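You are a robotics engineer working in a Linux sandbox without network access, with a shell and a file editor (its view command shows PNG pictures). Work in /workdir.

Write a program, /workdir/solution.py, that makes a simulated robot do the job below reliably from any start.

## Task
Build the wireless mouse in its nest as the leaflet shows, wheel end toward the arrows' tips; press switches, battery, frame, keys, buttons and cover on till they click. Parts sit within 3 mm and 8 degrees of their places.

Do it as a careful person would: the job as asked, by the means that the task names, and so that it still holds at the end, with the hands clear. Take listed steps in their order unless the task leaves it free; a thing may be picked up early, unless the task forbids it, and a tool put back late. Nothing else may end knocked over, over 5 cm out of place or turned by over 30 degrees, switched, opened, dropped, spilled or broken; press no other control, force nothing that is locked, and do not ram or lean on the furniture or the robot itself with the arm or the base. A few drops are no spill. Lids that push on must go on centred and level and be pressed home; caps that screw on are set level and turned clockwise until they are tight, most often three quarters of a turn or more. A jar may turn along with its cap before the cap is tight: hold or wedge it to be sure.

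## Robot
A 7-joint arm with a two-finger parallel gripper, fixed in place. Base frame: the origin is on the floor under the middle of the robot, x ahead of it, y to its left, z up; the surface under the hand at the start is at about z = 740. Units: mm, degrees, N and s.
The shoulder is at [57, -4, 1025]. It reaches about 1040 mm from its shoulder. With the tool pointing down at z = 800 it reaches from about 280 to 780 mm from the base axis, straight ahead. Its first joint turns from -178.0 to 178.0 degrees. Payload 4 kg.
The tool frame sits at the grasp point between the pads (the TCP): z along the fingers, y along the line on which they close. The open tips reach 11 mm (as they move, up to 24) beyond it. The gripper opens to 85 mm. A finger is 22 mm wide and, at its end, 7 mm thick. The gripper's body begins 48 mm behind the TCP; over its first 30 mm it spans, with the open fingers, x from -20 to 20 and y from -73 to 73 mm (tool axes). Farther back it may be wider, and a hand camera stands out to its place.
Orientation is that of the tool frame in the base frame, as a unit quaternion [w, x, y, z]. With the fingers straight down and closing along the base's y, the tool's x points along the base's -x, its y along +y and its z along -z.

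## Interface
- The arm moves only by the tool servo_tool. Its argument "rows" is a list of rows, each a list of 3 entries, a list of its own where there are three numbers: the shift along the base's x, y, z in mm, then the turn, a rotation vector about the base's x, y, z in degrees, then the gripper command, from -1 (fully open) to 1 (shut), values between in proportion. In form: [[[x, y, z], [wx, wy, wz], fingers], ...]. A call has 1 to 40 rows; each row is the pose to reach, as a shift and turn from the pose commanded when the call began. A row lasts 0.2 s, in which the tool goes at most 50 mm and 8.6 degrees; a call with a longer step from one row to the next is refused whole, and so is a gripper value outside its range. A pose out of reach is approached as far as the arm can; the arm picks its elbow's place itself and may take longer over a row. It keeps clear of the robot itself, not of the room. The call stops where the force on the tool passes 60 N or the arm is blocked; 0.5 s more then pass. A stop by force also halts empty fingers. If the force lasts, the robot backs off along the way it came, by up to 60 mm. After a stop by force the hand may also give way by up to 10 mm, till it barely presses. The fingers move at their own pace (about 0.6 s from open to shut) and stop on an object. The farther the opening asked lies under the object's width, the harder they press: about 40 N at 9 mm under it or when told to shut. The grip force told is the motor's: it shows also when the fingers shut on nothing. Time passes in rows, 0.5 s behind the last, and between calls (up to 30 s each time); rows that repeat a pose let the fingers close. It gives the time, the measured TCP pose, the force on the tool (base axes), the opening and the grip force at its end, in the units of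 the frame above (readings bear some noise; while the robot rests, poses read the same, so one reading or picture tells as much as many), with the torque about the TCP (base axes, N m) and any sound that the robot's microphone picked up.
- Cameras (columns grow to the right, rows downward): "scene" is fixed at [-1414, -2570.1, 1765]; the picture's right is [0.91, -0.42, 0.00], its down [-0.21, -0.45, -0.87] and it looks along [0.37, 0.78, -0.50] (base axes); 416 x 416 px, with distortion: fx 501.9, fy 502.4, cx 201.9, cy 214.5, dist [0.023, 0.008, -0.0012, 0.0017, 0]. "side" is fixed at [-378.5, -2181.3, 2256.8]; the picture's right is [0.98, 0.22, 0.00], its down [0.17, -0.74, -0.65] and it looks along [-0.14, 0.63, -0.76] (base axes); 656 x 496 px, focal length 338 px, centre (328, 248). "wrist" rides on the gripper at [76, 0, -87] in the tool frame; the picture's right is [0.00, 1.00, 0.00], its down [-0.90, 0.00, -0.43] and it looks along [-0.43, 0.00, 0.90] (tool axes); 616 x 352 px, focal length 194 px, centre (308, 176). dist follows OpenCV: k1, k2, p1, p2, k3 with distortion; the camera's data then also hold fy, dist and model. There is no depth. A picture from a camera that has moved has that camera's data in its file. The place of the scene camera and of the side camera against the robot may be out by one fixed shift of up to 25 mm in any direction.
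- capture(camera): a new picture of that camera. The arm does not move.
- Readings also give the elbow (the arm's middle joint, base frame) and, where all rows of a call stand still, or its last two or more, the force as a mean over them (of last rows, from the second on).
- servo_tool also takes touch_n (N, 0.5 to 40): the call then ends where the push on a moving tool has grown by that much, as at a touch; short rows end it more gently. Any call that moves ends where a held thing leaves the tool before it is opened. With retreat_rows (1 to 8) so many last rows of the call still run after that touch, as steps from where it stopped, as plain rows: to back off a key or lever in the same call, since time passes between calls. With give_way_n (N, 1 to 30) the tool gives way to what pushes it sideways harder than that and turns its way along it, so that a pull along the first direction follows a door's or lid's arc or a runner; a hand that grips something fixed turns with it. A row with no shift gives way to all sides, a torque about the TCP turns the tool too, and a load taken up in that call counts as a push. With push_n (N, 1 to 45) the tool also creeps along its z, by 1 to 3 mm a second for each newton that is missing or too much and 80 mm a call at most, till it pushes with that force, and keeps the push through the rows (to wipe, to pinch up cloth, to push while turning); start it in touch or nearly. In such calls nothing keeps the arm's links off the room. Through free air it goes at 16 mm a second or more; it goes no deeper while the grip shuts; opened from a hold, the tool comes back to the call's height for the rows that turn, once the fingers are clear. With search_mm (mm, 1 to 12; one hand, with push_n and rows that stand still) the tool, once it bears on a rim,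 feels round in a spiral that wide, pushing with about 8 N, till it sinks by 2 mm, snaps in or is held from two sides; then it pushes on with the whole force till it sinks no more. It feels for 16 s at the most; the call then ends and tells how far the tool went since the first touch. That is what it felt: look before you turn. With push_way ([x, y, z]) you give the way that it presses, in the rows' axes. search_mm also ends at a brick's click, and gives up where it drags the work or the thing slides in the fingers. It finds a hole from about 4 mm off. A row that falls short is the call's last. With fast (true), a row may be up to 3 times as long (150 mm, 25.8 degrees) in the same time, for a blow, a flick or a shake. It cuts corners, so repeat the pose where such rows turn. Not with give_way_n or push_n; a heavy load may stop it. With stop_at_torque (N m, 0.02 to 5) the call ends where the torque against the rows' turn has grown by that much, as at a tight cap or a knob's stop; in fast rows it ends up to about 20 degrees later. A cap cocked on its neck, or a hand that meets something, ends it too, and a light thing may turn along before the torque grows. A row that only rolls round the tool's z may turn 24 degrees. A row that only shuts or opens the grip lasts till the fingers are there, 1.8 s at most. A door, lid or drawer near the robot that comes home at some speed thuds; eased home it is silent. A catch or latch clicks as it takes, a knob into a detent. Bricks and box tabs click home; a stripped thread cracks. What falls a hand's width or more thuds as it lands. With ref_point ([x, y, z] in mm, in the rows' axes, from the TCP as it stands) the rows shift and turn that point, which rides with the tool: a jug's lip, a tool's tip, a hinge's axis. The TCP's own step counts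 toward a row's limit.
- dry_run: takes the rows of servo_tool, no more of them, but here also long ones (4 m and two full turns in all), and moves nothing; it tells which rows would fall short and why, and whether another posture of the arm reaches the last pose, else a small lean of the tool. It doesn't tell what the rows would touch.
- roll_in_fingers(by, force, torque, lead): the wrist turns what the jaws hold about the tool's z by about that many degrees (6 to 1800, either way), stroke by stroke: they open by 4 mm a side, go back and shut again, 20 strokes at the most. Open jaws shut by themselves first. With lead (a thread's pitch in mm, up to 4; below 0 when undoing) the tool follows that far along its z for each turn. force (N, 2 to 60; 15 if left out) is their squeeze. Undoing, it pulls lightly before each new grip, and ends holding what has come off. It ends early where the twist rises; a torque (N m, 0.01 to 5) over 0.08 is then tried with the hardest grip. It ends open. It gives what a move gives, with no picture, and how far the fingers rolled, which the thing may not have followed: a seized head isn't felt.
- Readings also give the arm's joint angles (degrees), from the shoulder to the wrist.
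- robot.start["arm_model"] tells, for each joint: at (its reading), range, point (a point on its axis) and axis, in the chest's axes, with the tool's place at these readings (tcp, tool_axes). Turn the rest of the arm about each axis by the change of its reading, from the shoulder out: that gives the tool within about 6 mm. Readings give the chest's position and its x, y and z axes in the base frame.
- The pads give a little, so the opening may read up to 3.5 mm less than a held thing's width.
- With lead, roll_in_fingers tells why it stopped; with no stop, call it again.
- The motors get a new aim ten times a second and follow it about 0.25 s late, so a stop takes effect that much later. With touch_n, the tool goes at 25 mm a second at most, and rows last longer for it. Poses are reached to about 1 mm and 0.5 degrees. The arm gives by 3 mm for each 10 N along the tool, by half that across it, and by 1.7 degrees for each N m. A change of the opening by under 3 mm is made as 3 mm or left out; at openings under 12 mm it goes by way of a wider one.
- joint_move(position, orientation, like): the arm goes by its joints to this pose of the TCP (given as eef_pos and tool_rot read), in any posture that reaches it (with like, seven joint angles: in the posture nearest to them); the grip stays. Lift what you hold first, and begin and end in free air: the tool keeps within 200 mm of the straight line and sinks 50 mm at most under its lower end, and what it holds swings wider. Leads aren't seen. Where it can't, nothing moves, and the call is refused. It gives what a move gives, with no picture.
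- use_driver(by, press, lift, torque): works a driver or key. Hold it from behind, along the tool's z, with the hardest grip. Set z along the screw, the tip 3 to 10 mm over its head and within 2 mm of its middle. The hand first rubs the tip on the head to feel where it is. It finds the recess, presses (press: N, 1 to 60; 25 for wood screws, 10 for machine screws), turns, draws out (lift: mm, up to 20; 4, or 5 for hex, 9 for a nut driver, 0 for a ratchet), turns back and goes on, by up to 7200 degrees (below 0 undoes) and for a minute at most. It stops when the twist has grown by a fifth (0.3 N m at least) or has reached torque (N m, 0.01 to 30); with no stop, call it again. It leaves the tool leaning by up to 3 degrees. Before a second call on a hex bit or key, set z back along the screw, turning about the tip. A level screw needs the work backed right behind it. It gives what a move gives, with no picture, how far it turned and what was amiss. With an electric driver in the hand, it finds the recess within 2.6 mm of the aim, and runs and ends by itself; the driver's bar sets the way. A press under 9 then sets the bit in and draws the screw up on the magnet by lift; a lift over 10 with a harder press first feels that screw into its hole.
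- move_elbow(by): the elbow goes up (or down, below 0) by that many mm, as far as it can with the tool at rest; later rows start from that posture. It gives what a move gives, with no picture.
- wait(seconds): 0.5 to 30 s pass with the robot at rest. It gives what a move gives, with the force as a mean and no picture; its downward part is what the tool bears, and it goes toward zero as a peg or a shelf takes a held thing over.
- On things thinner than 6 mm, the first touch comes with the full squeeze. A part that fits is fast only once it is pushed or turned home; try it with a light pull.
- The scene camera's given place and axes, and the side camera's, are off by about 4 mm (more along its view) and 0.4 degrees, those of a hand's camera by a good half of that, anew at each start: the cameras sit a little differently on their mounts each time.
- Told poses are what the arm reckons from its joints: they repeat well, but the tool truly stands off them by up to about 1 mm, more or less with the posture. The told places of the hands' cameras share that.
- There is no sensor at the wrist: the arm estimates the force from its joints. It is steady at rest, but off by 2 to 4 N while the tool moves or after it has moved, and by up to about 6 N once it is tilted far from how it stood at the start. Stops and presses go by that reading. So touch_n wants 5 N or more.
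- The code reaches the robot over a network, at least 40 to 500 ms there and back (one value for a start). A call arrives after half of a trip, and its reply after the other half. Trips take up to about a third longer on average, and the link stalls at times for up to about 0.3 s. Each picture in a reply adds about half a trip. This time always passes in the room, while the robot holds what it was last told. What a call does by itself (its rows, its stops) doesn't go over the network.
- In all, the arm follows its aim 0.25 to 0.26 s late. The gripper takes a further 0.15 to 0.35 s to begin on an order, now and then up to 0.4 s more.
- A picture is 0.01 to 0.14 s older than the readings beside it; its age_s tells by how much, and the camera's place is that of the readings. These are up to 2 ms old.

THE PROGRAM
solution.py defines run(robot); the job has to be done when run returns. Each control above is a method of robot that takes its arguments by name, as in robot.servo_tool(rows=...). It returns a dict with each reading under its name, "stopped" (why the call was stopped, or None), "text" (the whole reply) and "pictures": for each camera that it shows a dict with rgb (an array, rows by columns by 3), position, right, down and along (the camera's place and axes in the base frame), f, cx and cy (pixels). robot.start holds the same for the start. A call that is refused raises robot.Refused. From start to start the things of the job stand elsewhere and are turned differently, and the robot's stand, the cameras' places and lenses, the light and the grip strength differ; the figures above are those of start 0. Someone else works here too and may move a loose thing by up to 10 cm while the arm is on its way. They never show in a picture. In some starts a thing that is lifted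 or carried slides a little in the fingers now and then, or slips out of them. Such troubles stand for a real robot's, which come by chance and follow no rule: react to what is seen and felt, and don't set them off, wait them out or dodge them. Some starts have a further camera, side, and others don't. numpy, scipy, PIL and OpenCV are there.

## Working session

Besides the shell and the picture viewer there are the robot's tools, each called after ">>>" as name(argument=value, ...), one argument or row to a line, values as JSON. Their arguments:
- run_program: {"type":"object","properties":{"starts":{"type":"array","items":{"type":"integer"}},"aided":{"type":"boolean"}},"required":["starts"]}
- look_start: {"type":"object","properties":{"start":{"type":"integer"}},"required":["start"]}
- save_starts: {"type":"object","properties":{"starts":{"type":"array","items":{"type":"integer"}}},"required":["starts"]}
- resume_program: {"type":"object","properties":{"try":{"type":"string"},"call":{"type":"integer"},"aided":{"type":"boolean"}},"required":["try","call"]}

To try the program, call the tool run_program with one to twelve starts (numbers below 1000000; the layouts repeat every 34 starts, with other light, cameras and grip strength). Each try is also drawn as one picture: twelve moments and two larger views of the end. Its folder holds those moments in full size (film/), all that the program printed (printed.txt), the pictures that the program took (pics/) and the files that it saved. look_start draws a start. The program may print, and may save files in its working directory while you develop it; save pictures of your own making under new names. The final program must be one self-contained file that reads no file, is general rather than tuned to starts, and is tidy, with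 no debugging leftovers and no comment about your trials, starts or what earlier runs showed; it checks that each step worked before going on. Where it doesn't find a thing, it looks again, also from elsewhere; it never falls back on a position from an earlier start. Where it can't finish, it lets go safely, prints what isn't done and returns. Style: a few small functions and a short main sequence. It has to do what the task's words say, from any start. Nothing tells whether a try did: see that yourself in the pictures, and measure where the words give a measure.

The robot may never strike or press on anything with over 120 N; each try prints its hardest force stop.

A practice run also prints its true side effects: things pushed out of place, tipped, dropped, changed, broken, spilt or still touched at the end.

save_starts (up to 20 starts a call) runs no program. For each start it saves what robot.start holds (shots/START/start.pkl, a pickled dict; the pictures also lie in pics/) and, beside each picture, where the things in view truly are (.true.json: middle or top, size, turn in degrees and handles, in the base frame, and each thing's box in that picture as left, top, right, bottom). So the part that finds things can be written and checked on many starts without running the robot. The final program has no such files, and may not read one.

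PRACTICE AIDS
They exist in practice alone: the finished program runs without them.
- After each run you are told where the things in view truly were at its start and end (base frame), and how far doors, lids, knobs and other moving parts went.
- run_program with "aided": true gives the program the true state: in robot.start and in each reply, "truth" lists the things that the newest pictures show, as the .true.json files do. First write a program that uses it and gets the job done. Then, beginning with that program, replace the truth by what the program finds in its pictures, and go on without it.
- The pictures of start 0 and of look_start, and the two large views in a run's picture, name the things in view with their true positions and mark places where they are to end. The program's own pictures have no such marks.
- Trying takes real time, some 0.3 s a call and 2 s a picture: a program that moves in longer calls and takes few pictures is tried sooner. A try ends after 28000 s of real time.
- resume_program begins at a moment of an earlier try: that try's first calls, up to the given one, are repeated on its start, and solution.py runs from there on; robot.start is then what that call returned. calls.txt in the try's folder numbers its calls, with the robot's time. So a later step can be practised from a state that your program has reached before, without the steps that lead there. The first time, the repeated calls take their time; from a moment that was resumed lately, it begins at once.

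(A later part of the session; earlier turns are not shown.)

```bash
cd /workdir; cat > base_lib.py <<'E'
import numpy as np, cv2, pickle
from scipy.spatial.transform import Rotation as Rot

def q2R(q): return Rot.from_quat([q[1],q[2],q[3],q[0]]).as_matrix()
def R2q(R):
    q=Rot.from_matrix(R).as_quat(); return [float(q[3]),float(q[0]),float(q[1]),float(q[2])]
def rot(axis,deg):
    a=np.array(axis,float); return Rot.from_rotvec(a/np.linalg.norm(a)*np.radians(deg)).as_matrix()
def Rz(d): return rot([0,0,1],d)
DOWN=np.diag([-1.,1,-1])
class Arm:
    def __init__(s,robot):
        s.r=robot; s.last=robot.start; s.g=-1.; s.n=0; s.log=[]
    @property
    def p(s): return np.array(s.last['eef_pos'],float)
    @property
    def R(s): return q2R(s.last['tool_rot'])
    def go(s,p,R=None,g=None,step=45,astep=8,hold=0,**kw):
        if g is not None: s.g=g
        R=s.R if R is None else R
        while True:
            d=np.array(p,float)-s.p; w=np.degrees(Rot.from_matrix(R@s.R.T).as_rotvec())
            n=max(1,int(np.ceil(max(np.linalg.norm(d)/step,np.linalg.norm(w)/astep))))
            m=min(n,40-hold)
            rows=[[(d*k/n).tolist(),(w*k/n).tolist(),s.g] for k in range(1,m+1)]
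            rows+=[rows[-1]]*hold
            s.last=s.r.servo_tool(rows=rows,**kw)
            if m==n or s.last['stopped']: break
        if s.last['stopped']: print('STOPPED',s.last['stopped'])
        return s.last
    def snap(s,name=None):
        r=s.r.capture(camera='wrist')
        pic=r['pictures']['wrist']
        pic=dict(pic); pic['p']=s.p; pic['R']=s.R; pic['gap']=s.last['finger_gap']; pic['truth']=r.get('truth'); pic['name']=name
        s.log.append(pic)
        return pic
    def save(s,fn='log.pkl'):
        pickle.dump(s.log,open(fn,'wb'))
CAM=np.array([76.,0,-87]); 
E
cat base_lib.py > solution.py; cat >> solution.py <<'E'
def run(robot):
    a=Arm(robot)
    print(robot.start.get('truth'))
    c=np.array([647.,636,873]); Y=Rz(-47+90)
    # leaflet frame: x = away from the reader
    for dist,offs in [(330,[(0,0)]),(215,[(-130,60),(0,60),(130,60),(130,-50),(0,-50),(-130,-50)])]:
        for u,v in offs:
            n=Y@np.array([np.cos(np.radians(36)),0,-np.sin(np.radians(36))])
            up=Y@np.array([np.sin(np.radians(36)),0,np.cos(np.radians(36))])
            R=Y@rot([0,1,0],-45)@DOWN
            cam=c+Y@np.array([0,u,0])+up*v-n*dist
            r=a.go(cam-R@CAM,R)
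            print(r['text'], list(r['pictures']))
            a.snap()
    a.save()
E
```

```text
(no output)
```

>>> run_program(
  starts=[3],
  aided=true,
)

```text
start 3: the program ran to its end; ended at 18 s after 14 calls; force stops 0; side effects: none; picture: runs/003_start3/film.png
truly, at the start (base frame, mm): mouse bottom middle [373.0, 384.0, 749.0], turned 126.0 degrees; sensor lens middle [496.0, 519.0, 746.0], turned -25.0 degrees; mouse board middle [395.0, 561.0, 757.0], turned -60.0 degrees; brass weight middle [660.0, 187.0, 747.0], turned 34.0 degrees; brass weight middle [491.0, 284.0, 747.0], turned -74.0 degrees; brass weight middle [420.0, 341.0, 747.0], turned -77.0 degrees; micro switch middle [445.0, 463.0, 743.0], turned -173.0 degrees; battery pack middle [828.0, 239.0, 746.0], turned -66.0 degrees; mouse frame middle [624.0, 307.0, 748.0], turned 166.0 degrees; speed key middle [584.0, 380.0, 743.0], turned 23.0 degrees; left mouse button middle [828.0, 435.0, 748.0], turned -137.0 degrees; right mouse button middle [661.0, 52.0, 748.0], turned 156.0 degrees; palm cover middle [419.0, 230.0, 748.0], turned -149.0 degrees; board rest middle [388.0, 557.0, 746.0], turned -60.0 degrees; mouse leaflet middle [647.0, 636.0, 873.0], turned -47.0 degrees; trackball board middle [834.0, 148.0, 757.0], turned -45.0 degrees
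truly, at the end (base frame, mm): mouse bottom middle [373.0, 384.0, 749.0], turned 126.0 degrees; mouse board middle [395.0, 561.0, 757.0], turned -60.0 degrees; mouse frame middle [624.0, 307.0, 748.0], turned 166.0 degrees; left mouse button middle [828.0, 435.0, 748.0], turned -137.0 degrees; mouse leaflet middle [647.0, 636.0, 873.0], turned -47.0 degrees; board rest middle [388.0, 557.0, 746.0], turned -60.0 degrees; red ball middle [908.0, 222.0, 765.0], turned -45.0 degrees; stock pack middle [1052.0, 498.0, 815.0], turned -46.0 degrees; board rest middle [834.0, 148.0, 746.0], turned -45.0 degrees; stock pack middle [1055.0, 493.0, 765.0], turned -45.0 degrees
7, -0.339, 0.859, 0.14]
wrist_force: [-0.2, 0.3, 2.3]
moment: [-0.22, 0.11, -0.22]
finger_gap: 85.1
grasp_force: 0.1
joint angles: [27.1, 50.7, -27.4, 49.9, 26.6, 38.4, 172.3]
elbow: [350.9, 142.0, 1294.0]
joints allow a turn about the tool's z of: [360.0, -10.0]
chest position: [0.1, 0.0, 1024.8]
chest axes: [[1.0, 0.0, 0.0], [0.0, 1.0, 0.0], [0.0, 0.0, 1.0]] []
clock: 8.7
eef_pos: [631.4, 618.7, 1038.6]
tool_rot: [0.353, -0.336, 0.862, 0.141]
wrist_force: [-1.4, 1.7, -0.1]
moment: [-0.24, -0.2, -0.39]
finger_gap: 85.1
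grasp_force: 0.1
joint angles: [41.0, 50.0, -20.6, 49.4, 30.7, 39.8, 158.2]
elbow: [305.9, 206.0, 1297.2]
joints allow a turn about the tool's z of: [360.0, -20.0]
chest position: [0.1, 0.0, 1024.8]
chest axes: [[1.0, 0.0, 0.0], [0.0, 1.0, 0.0], [0.0, 0.0, 1.0]] []
clock: 10.5
eef_pos: [541.4, 714.8, 1039.5]
tool_rot: [0.358, -0.339, 0.859, 0.137]
wrist_force: [-1.0, 0.4, 0.8]
moment: [-0.03, -0.32, -0.23]
finger_gap: 85.1
grasp_force: 0.2
joint angles: [55.9, 54.2, -15.2, 39.6, 34.6, 46.8, 148.2]
elbow: [256.0, 278.1, 1272.0]
joints allow a turn about the tool's z of: [350.0, -30.0]
chest position: [0.1, 0.0, 1024.8]
chest axes: [[1.0, 0.0, 0.0], [0.0, 1.0, 0.0], [0.0, 0.0, 1.0]] []
clock: 13.1
eef_pos: [494.1, 671.6, 952.3]
tool_rot: [0.356, -0.338, 0.86, 0.141]
wrist_force: [-1.5, 1.7, 0.3]
moment: [-0.11, -0.3, -0.33]
finger_gap: 85.1
grasp_force: 0.2
joint angles: [59.5, 47.4, -5.3, 69.1, 42.0, 25.6, 129.1]
elbow: [220.9, 264.0, 1310.2]
joints allow a turn about the tool's z of: [360.0, -60.0]
chest position: [0.1, 0.0, 1024.8]
chest axes: [[1.0, 0.0, 0.0], [0.0, 1.0, 0.0], [0.0, 0.0, 1.0]] []
clock: 15.7
eef_pos: [580.1, 577.7, 950.1]
tool_rot: [0.356, -0.338, 0.86, 0.141]
wrist_force: [-0.7, 0.9, 1.0]
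moment: [-0.13, -0.12, -0.39]
finger_gap: 85.1
grasp_force: 0.0
joint angles: [43.2, 44.3, -12.2, 77.0, 42.4, 18.2, 138.7]
elbow: [276.9, 196.1, 1326.9]
joints allow a turn about the tool's z of: [360.0, -50.0]
chest position: [0.1, 0.0, 1024.8]
chest axes: [[1.0, 0.0, 0.0], [0.0, 1.0, 0.0], [0.0, 0.0, 1.0]] []
clock: 17.6
eef_pos: [671.8, 479.8, 951.3]
tool_rot: [0.355, -0.342, 0.859, 0.141]
wrist_force: [-0.4, 0.9, 0.8]
moment: [-0.15, -0.06, -0.2]
finger_gap: 85.1
grasp_force: 0.1
joint angles: [21.6, 46.8, -27.4, 76.3, 41.6, 18.5, 155.6]
elbow: [346.0, 105.9, 1315.1]
joints allow a turn about the tool's z of: [360.0, -40.0]
chest position: [0.1, -0.1, 1024.8]
chest axes: [[1.0, -0.0002, 0.0], [0.0002, 1.0, 0.0], [0.0, 0.0, 1.0]] []
```

```bash
cd /workdir; ls -R runs/003_start3; cat runs/003_start3/calls.txt; python3 -c "
import pickle,cv2,numpy as np
L=pickle.load(open('runs/003_start3/log.pkl','rb'))
for i,p in enumerate(L):
    cv2.imwrite(f'v/l{i}.png',cv2.resize(p['rgb'][::-1,::-1,::-1],None,fx=3,fy=3,interpolation=cv2.INTER_CUBIC))
"
```

```text
runs/003_start3:
calls.txt
film
film.png
log.pkl
pics
printed.txt
solution.py

runs/003_start3/film:
00_0s.png
01_0s.png
02_6s.png
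03_6s.png
04_6s.png
05_6s.png
06_13s.png
07_13s.png
08_13s.png
09_13s.png
10_18s.png
11_18s.png

runs/003_start3/pics:
000_scene.json
000_scene.png
000_side.json
000_side.png
000_wrist.json
000_wrist.png
002_wrist.json
002_wrist.png
005_wrist.json
005_wrist.png
007_wrist.json
007_wrist.png
009_wrist.json
009_wrist.png
012_wrist.json
012_wrist.png
014_wrist.json
014_wrist.png
016_wrist.json
016_wrist.png
1 3.0 s servo_tool
2 3.3 s capture
3 6.0 s servo_tool
4 6.4 s capture
5 8.7 s servo_tool
6 9.0 s capture
7 10.5 s servo_tool
8 10.8 s capture
9 13.1 s servo_tool
10 13.4 s capture
11 15.7 s servo_tool
12 16.0 s capture
13 17.6 s servo_tool
14 17.9 s capture
```

View /workdir/v/l0.png

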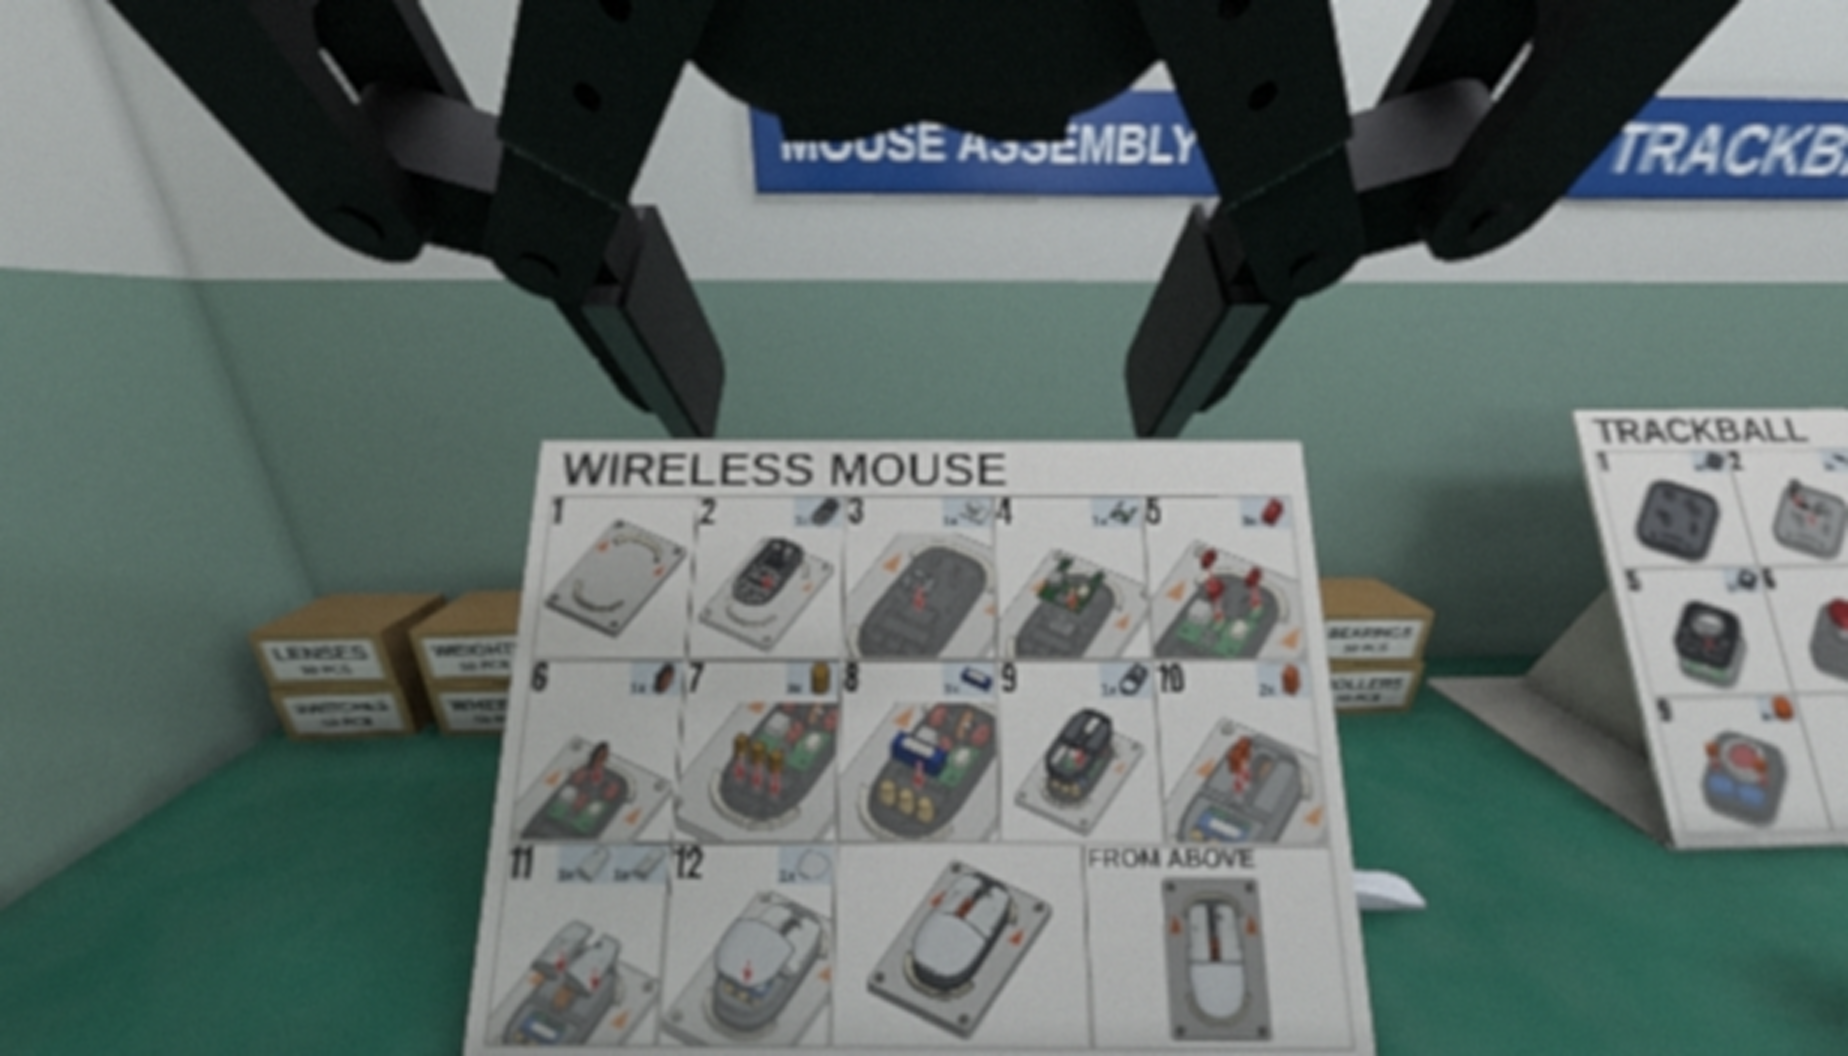

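View /workdir/runs/003_start3/film.png

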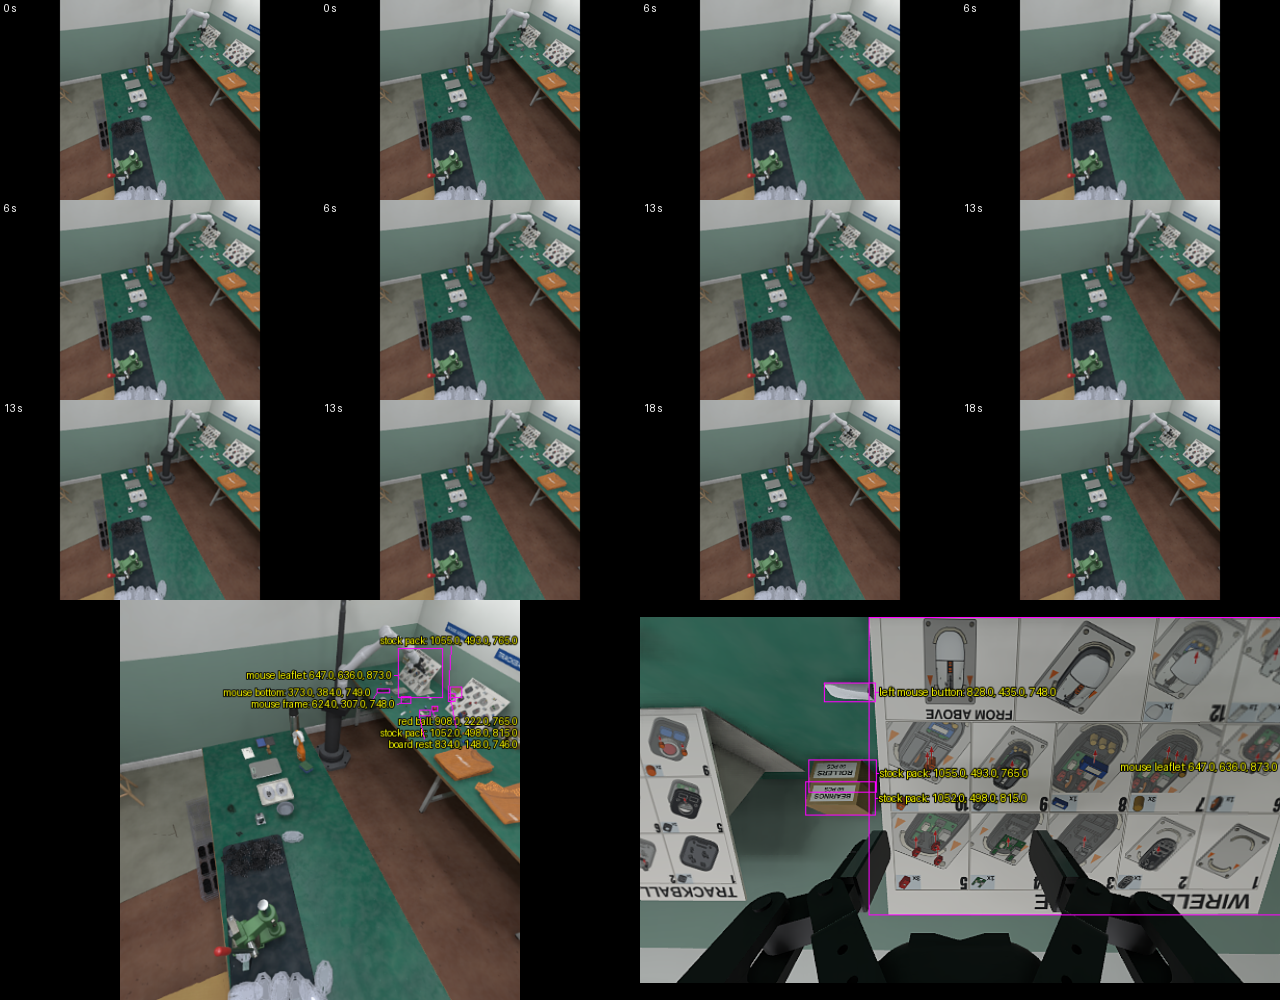

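View /workdir/v/l2.png

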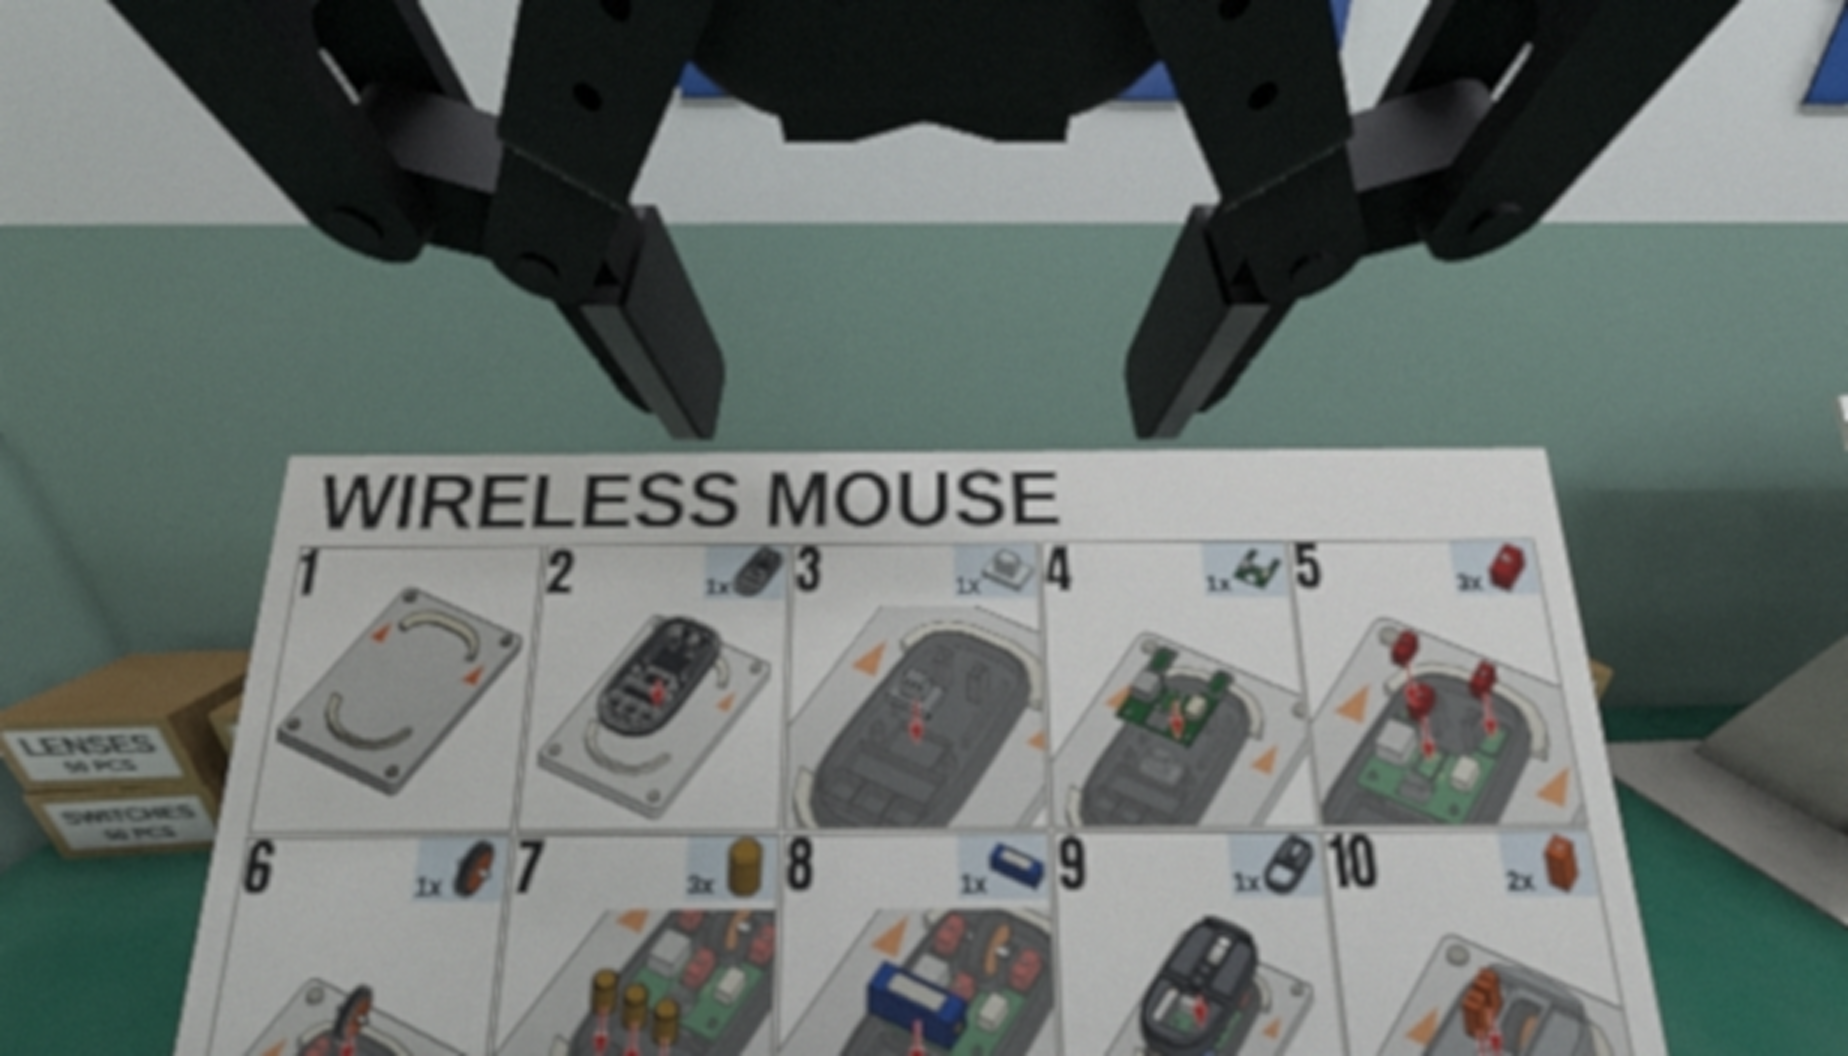

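View /workdir/v/l5.png

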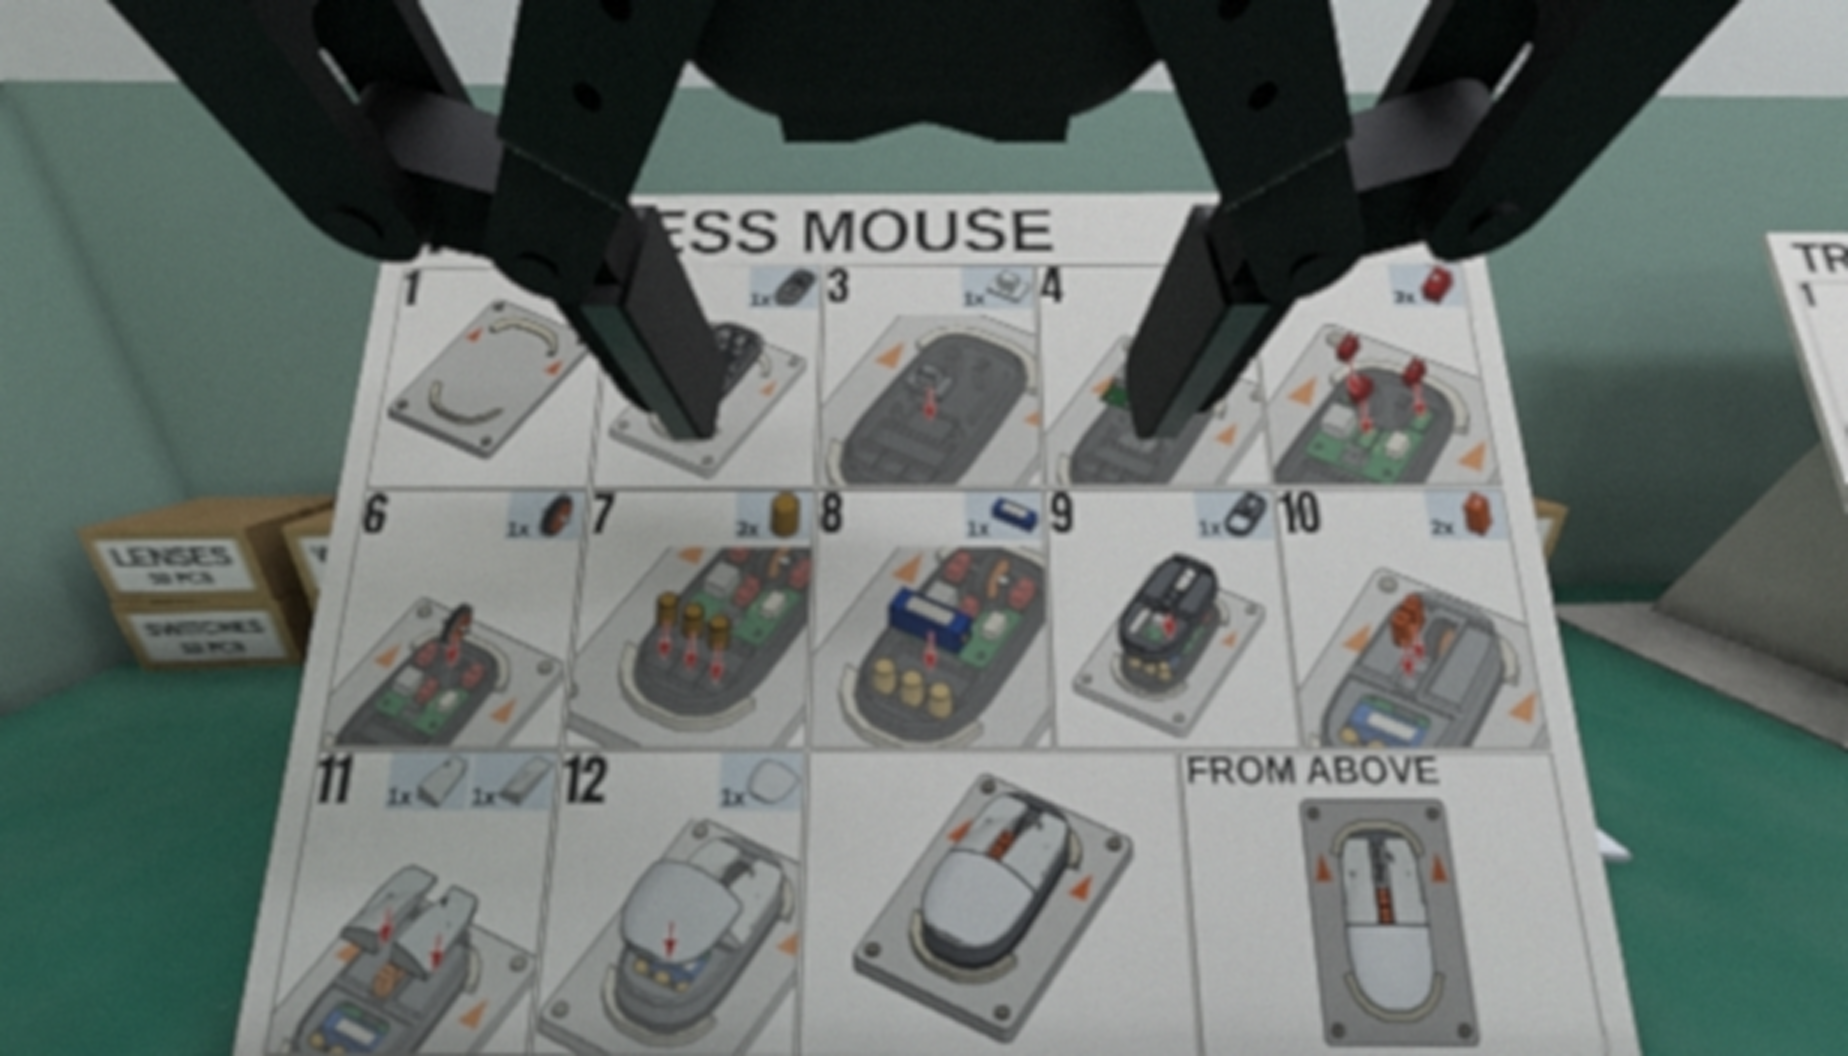

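```bash
cd /workdir
python3 - <<'E'
import cv2,numpy as np
for s in range(36):
    im=cv2.imread(f'shots/{s}/pics/000_wrist.png').astype(np.float32)
    g=im.mean(2)
    # edge sharpness: strongest gradient relative to that of a blurred copy
    def gm(x): return np.hypot(cv2.Sobel(x,cv2.CV_32F,1,0),cv2.Sobel(x,cv2.CV_32F,0,1))
    a=gm(g); b=gm(cv2.GaussianBlur(g,(0,0),1.5))
    m=(b>np.percentile(b,99))&(a>=cv2.dilate(a,np.ones((3,3)))*0.9)
    hsv=cv2.cvtColor(im.astype(np.uint8),cv2.COLOR_BGR2HSV)
    gr=cv2.erode(((hsv[...,0]>65)&(hsv[...,0]<95)&(hsv[...,1]>90)).astype(np.uint8),np.ones((9,9)))>0
    n=(g-cv2.GaussianBlur(g,(0,0),2))[gr].std()
    print(s,'sharp %.2f noise %.2f'%(np.median(a[m]/b[m]),n),'green',np.median(im[gr],0)[::-1], 'max',np.percentile(g,99.7).round())
E
```

```text
0 sharp 1.90 noise 2.20 green [ 59. 116.  99.] max 245.0
1 sharp 2.41 noise 1.51 green [46. 91. 75.] max 212.0
2 sharp 1.87 noise 1.10 green [ 61. 120. 102.] max 222.0
3 sharp 1.80 noise 1.00 green [ 66. 124. 108.] max 255.0
4 sharp 2.60 noise 0.87 green [ 51. 101.  81.] max 237.0
5 sharp 2.37 noise 0.88 green [ 69. 132. 110.] max 255.0
6 sharp 1.91 noise 1.33 green [ 66. 126. 110.] max 253.0
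7 sharp 2.30 noise 0.99 green [ 77. 138. 115.] max 252.0
8 sharp 2.10 noise 1.08 green [ 53. 109.  95.] max 241.0
9 sharp 1.76 noise 0.98 green [ 69. 134. 107.] max 254.0
10 sharp 2.28 noise 1.70 green [ 65. 121. 100.] max 221.0
11 sharp 2.15 noise 1.60 green [ 52. 100.  82.] max 219.0
12 sharp 1.71 noise 1.91 green [ 72. 129.  99.] max 224.0
13 sharp 2.32 noise 0.94 green [ 51. 107.  91.] max 243.0
14 sharp 1.82 noise 0.89 green [50. 97. 79.] max 218.0
15 sharp 2.15 noise 1.67 green [51. 95. 71.] max 235.0
16 sharp 1.72 noise 1.13 green [ 57. 110.  89.] max 210.0
17 sharp 2.16 noise 1.39 green [ 90. 167. 136.] max 255.0
18 sharp 1.98 noise 1.32 green [ 51. 100.  81.] max 185.0
19 sharp 2.16 noise 0.84 green [ 56. 105.  85.] max 222.0
20 sharp 2.15 noise 1.38 green [ 62. 119.  99.] max 254.0
21 sharp 1.99 noise 0.98 green [ 61. 117.  97.] max 255.0
22 sharp 2.15 noise 0.69 green [48. 95. 74.] max 207.0
23 sharp 2.21 noise 1.75 green [ 59. 114.  95.] max 254.0
24 sharp 1.67 noise 1.68 green [ 71. 126.  97.] max 255.0
25 sharp 2.35 noise 1.36 green [ 57. 108.  87.] max 200.0
26 sharp 2.29 noise 1.19 green [ 61. 115.  94.] max 227.0
27 sharp 2.28 noise 0.91 green [ 63. 128. 107.] max 228.0
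28 sharp 1.89 noise 0.94 green [47. 92. 74.] max 214.0
29 sharp 2.57 noise 1.43 green [ 52. 103.  88.] max 254.0
30 sharp 2.34 noise 1.09 green [ 62. 120. 102.] max 255.0
31 sharp 1.81 noise 0.79 green [43. 83. 64.] max 191.0
32 sharp 2.05 noise 0.78 green [49. 99. 81.] max 200.0
33 sharp 1.93 noise 0.87 green [ 82. 151. 122.] max 250.0
34 sharp 1.98 noise 0.75 green [ 68. 131. 105.] max 254.0
35 sharp 2.20 noise 1.23 green [ 53. 102.  82.] max 211.0
```

>>> look_start(
  start=5,
)

```text
clock: 0.0
eef_pos: [467.8, -250.0, 990.0]
tool_rot: [0.0, 0.0, 1.0, 0.0]
wrist_force: [0.0, 0.0, 0.0]
moment: [0.0, 0.0, 0.0]
finger_gap: 85.1
grasp_force: 0.1
joint angles: [-15.8, 26.4, 24.4, 84.5, -11.2, 71.5, -138.4]
elbow: [241.0, -57.0, 1400.2]
chest position: [-0.1, 0.1, 1024.8]
chest axes: [[1.0, -0.0002, 0.0], [0.0002, 1.0, 0.0], [0.0, 0.0, 1.0]]
pictures: runs/004_start5/pics/000_scene.png, runs/004_start5/pics/000_wrist.png, runs/004_start5/pics/000_side.png
```

```bash
cd /workdir; python3 -c "
import cv2,numpy as np
ims=[cv2.imread(f'shots/{s}/pics/000_wrist.png') for s in range(12,36)]
ims=[cv2.resize(i,(462,264),interpolation=cv2.INTER_AREA) for i in ims]
for k,i in enumerate(ims): cv2.putText(i,str(k+12),(5,20),0,0.7,(0,255,255),2)
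cv2.imwrite('v/a.png',np.vstack([np.hstack(ims[i*4:i*4+4]) for i in range(6)]))
"
```

```text
(no output)
```

View /workdir/v/a.png

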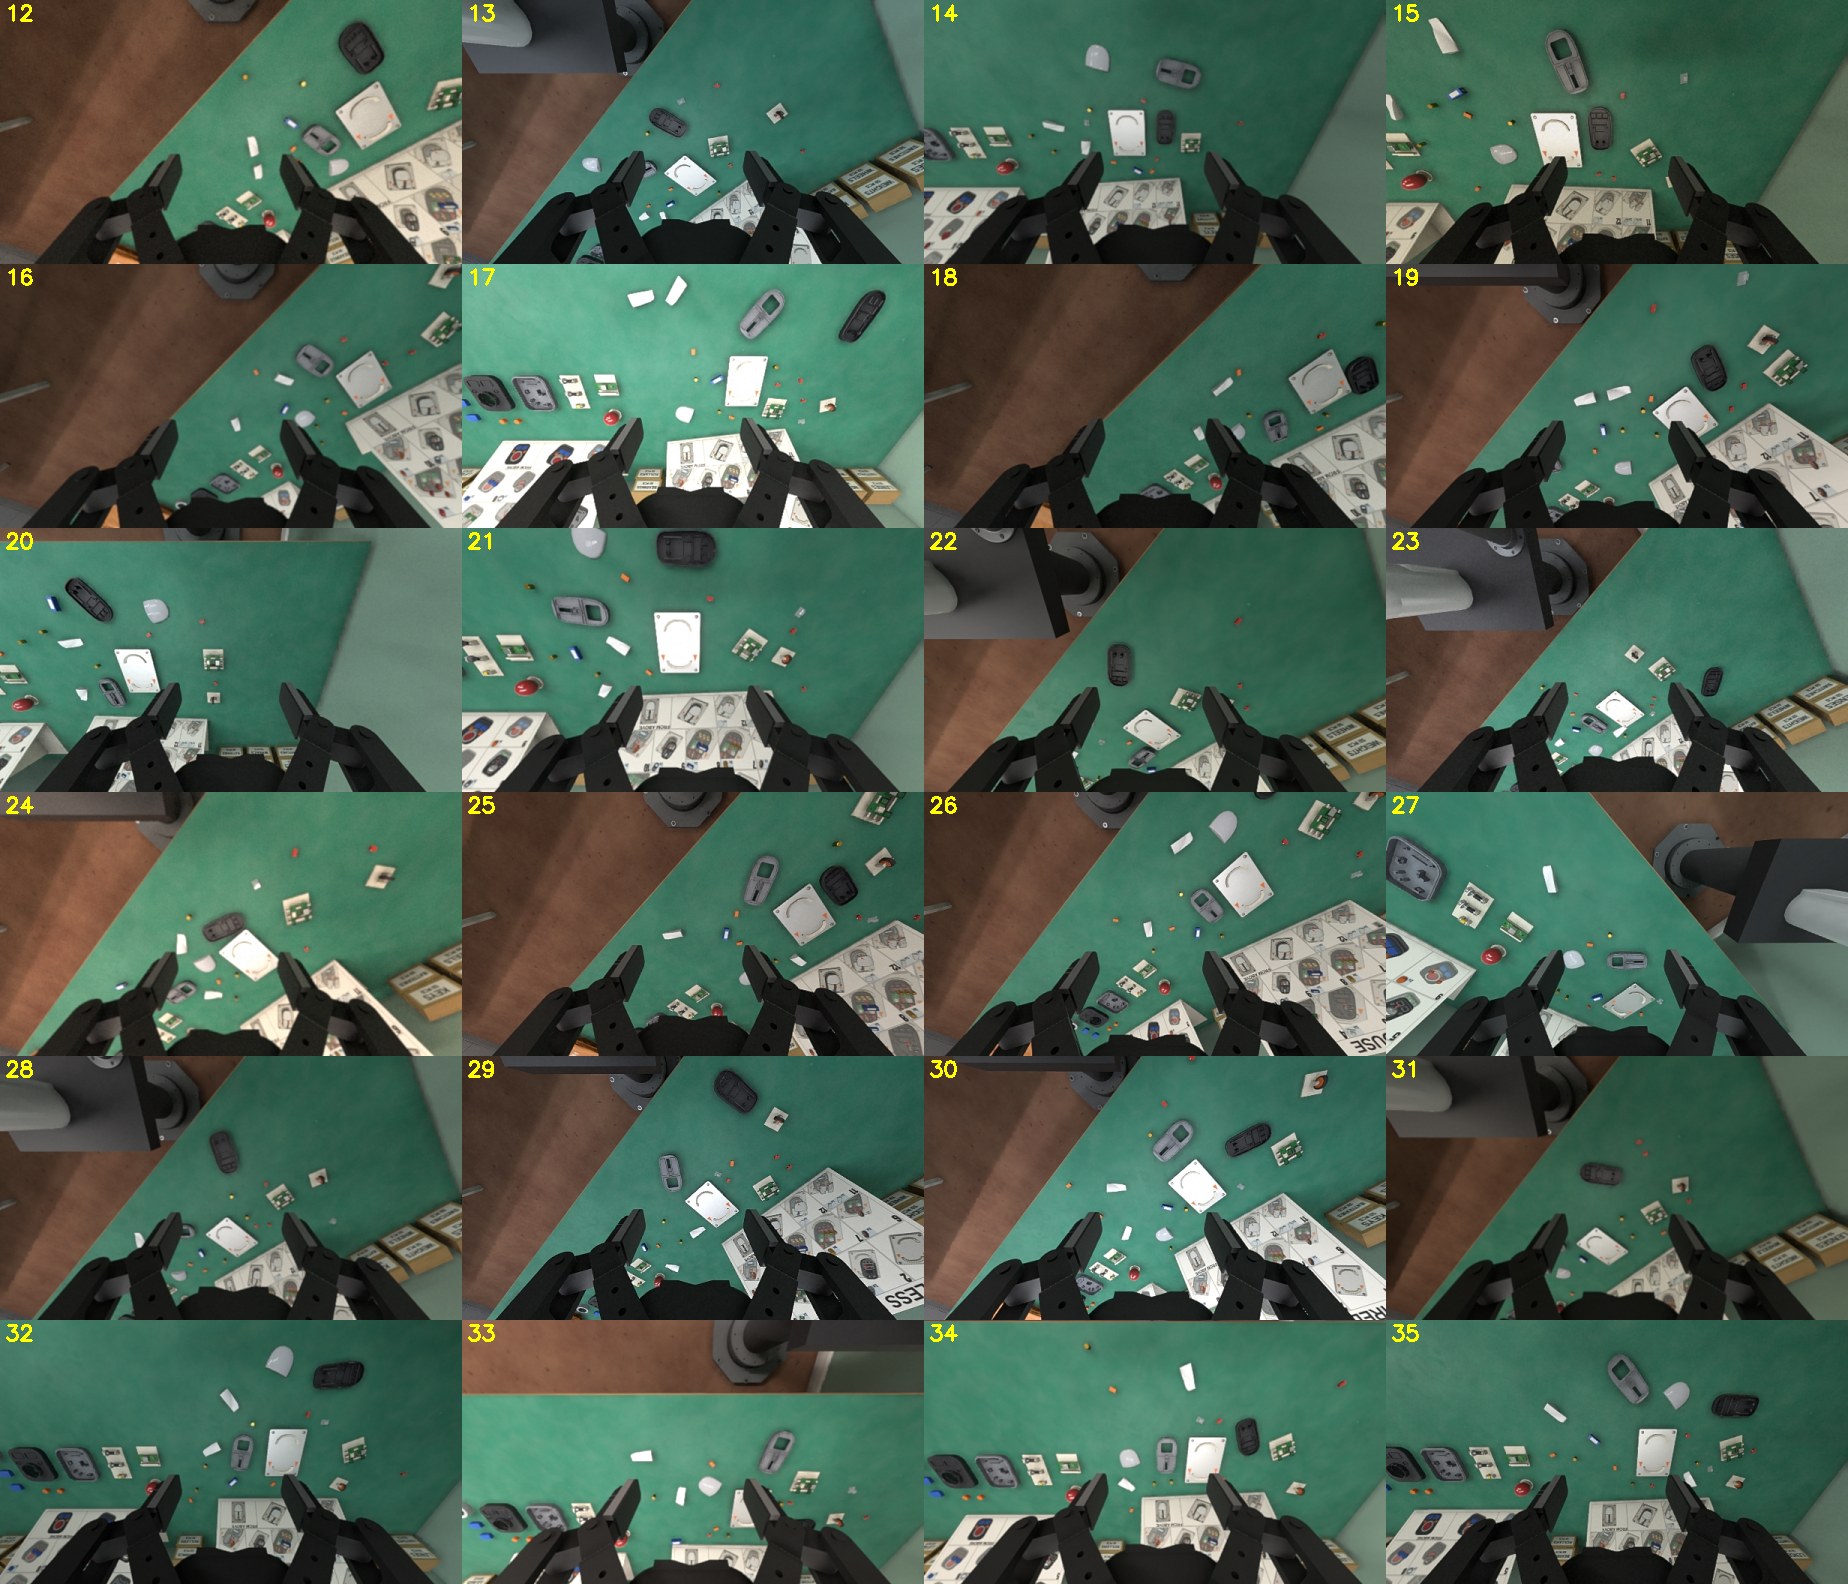

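```bash
cd /workdir; cat base_lib.py > solution.py; cat >> solution.py <<'E'
def run(robot):
    a=Arm(robot)
    T=[t for t in robot.start['truth'] if t['name'] in('mouse bottom','mouse frame','palm cover','board rest','left mouse button','right mouse button','mouse board','sensor lens','battery pack')]
    c=np.mean([t['centre'] for t in T],0)
    az=np.degrees(np.arctan2(c[1],c[0]-60))
    print('az',az)
    def pose(az,r,z,rel=180):
        return np.array([60+r*np.cos(np.radians(az)),r*np.sin(np.radians(az)),z]),Rz(az+rel)@DOWN
    p,R=pose(az,450,1060)
    try:
        a.last=robot.joint_move(position=p.tolist(),orientation=R2q(R),like=[az,20,0,85,0,80,0])
        print(a.last['text'])
    except robot.Refused as e: print('refused',e)
    a.snap()
    for d,r,z in [(-35,480,1040),(0,560,1040),(35,480,1040)]:
        p,R=pose(az+d,r,z)
        print(a.go(p,R)['text'])
        a.snap()
    a.save()
E
```

```text
(no output)
```

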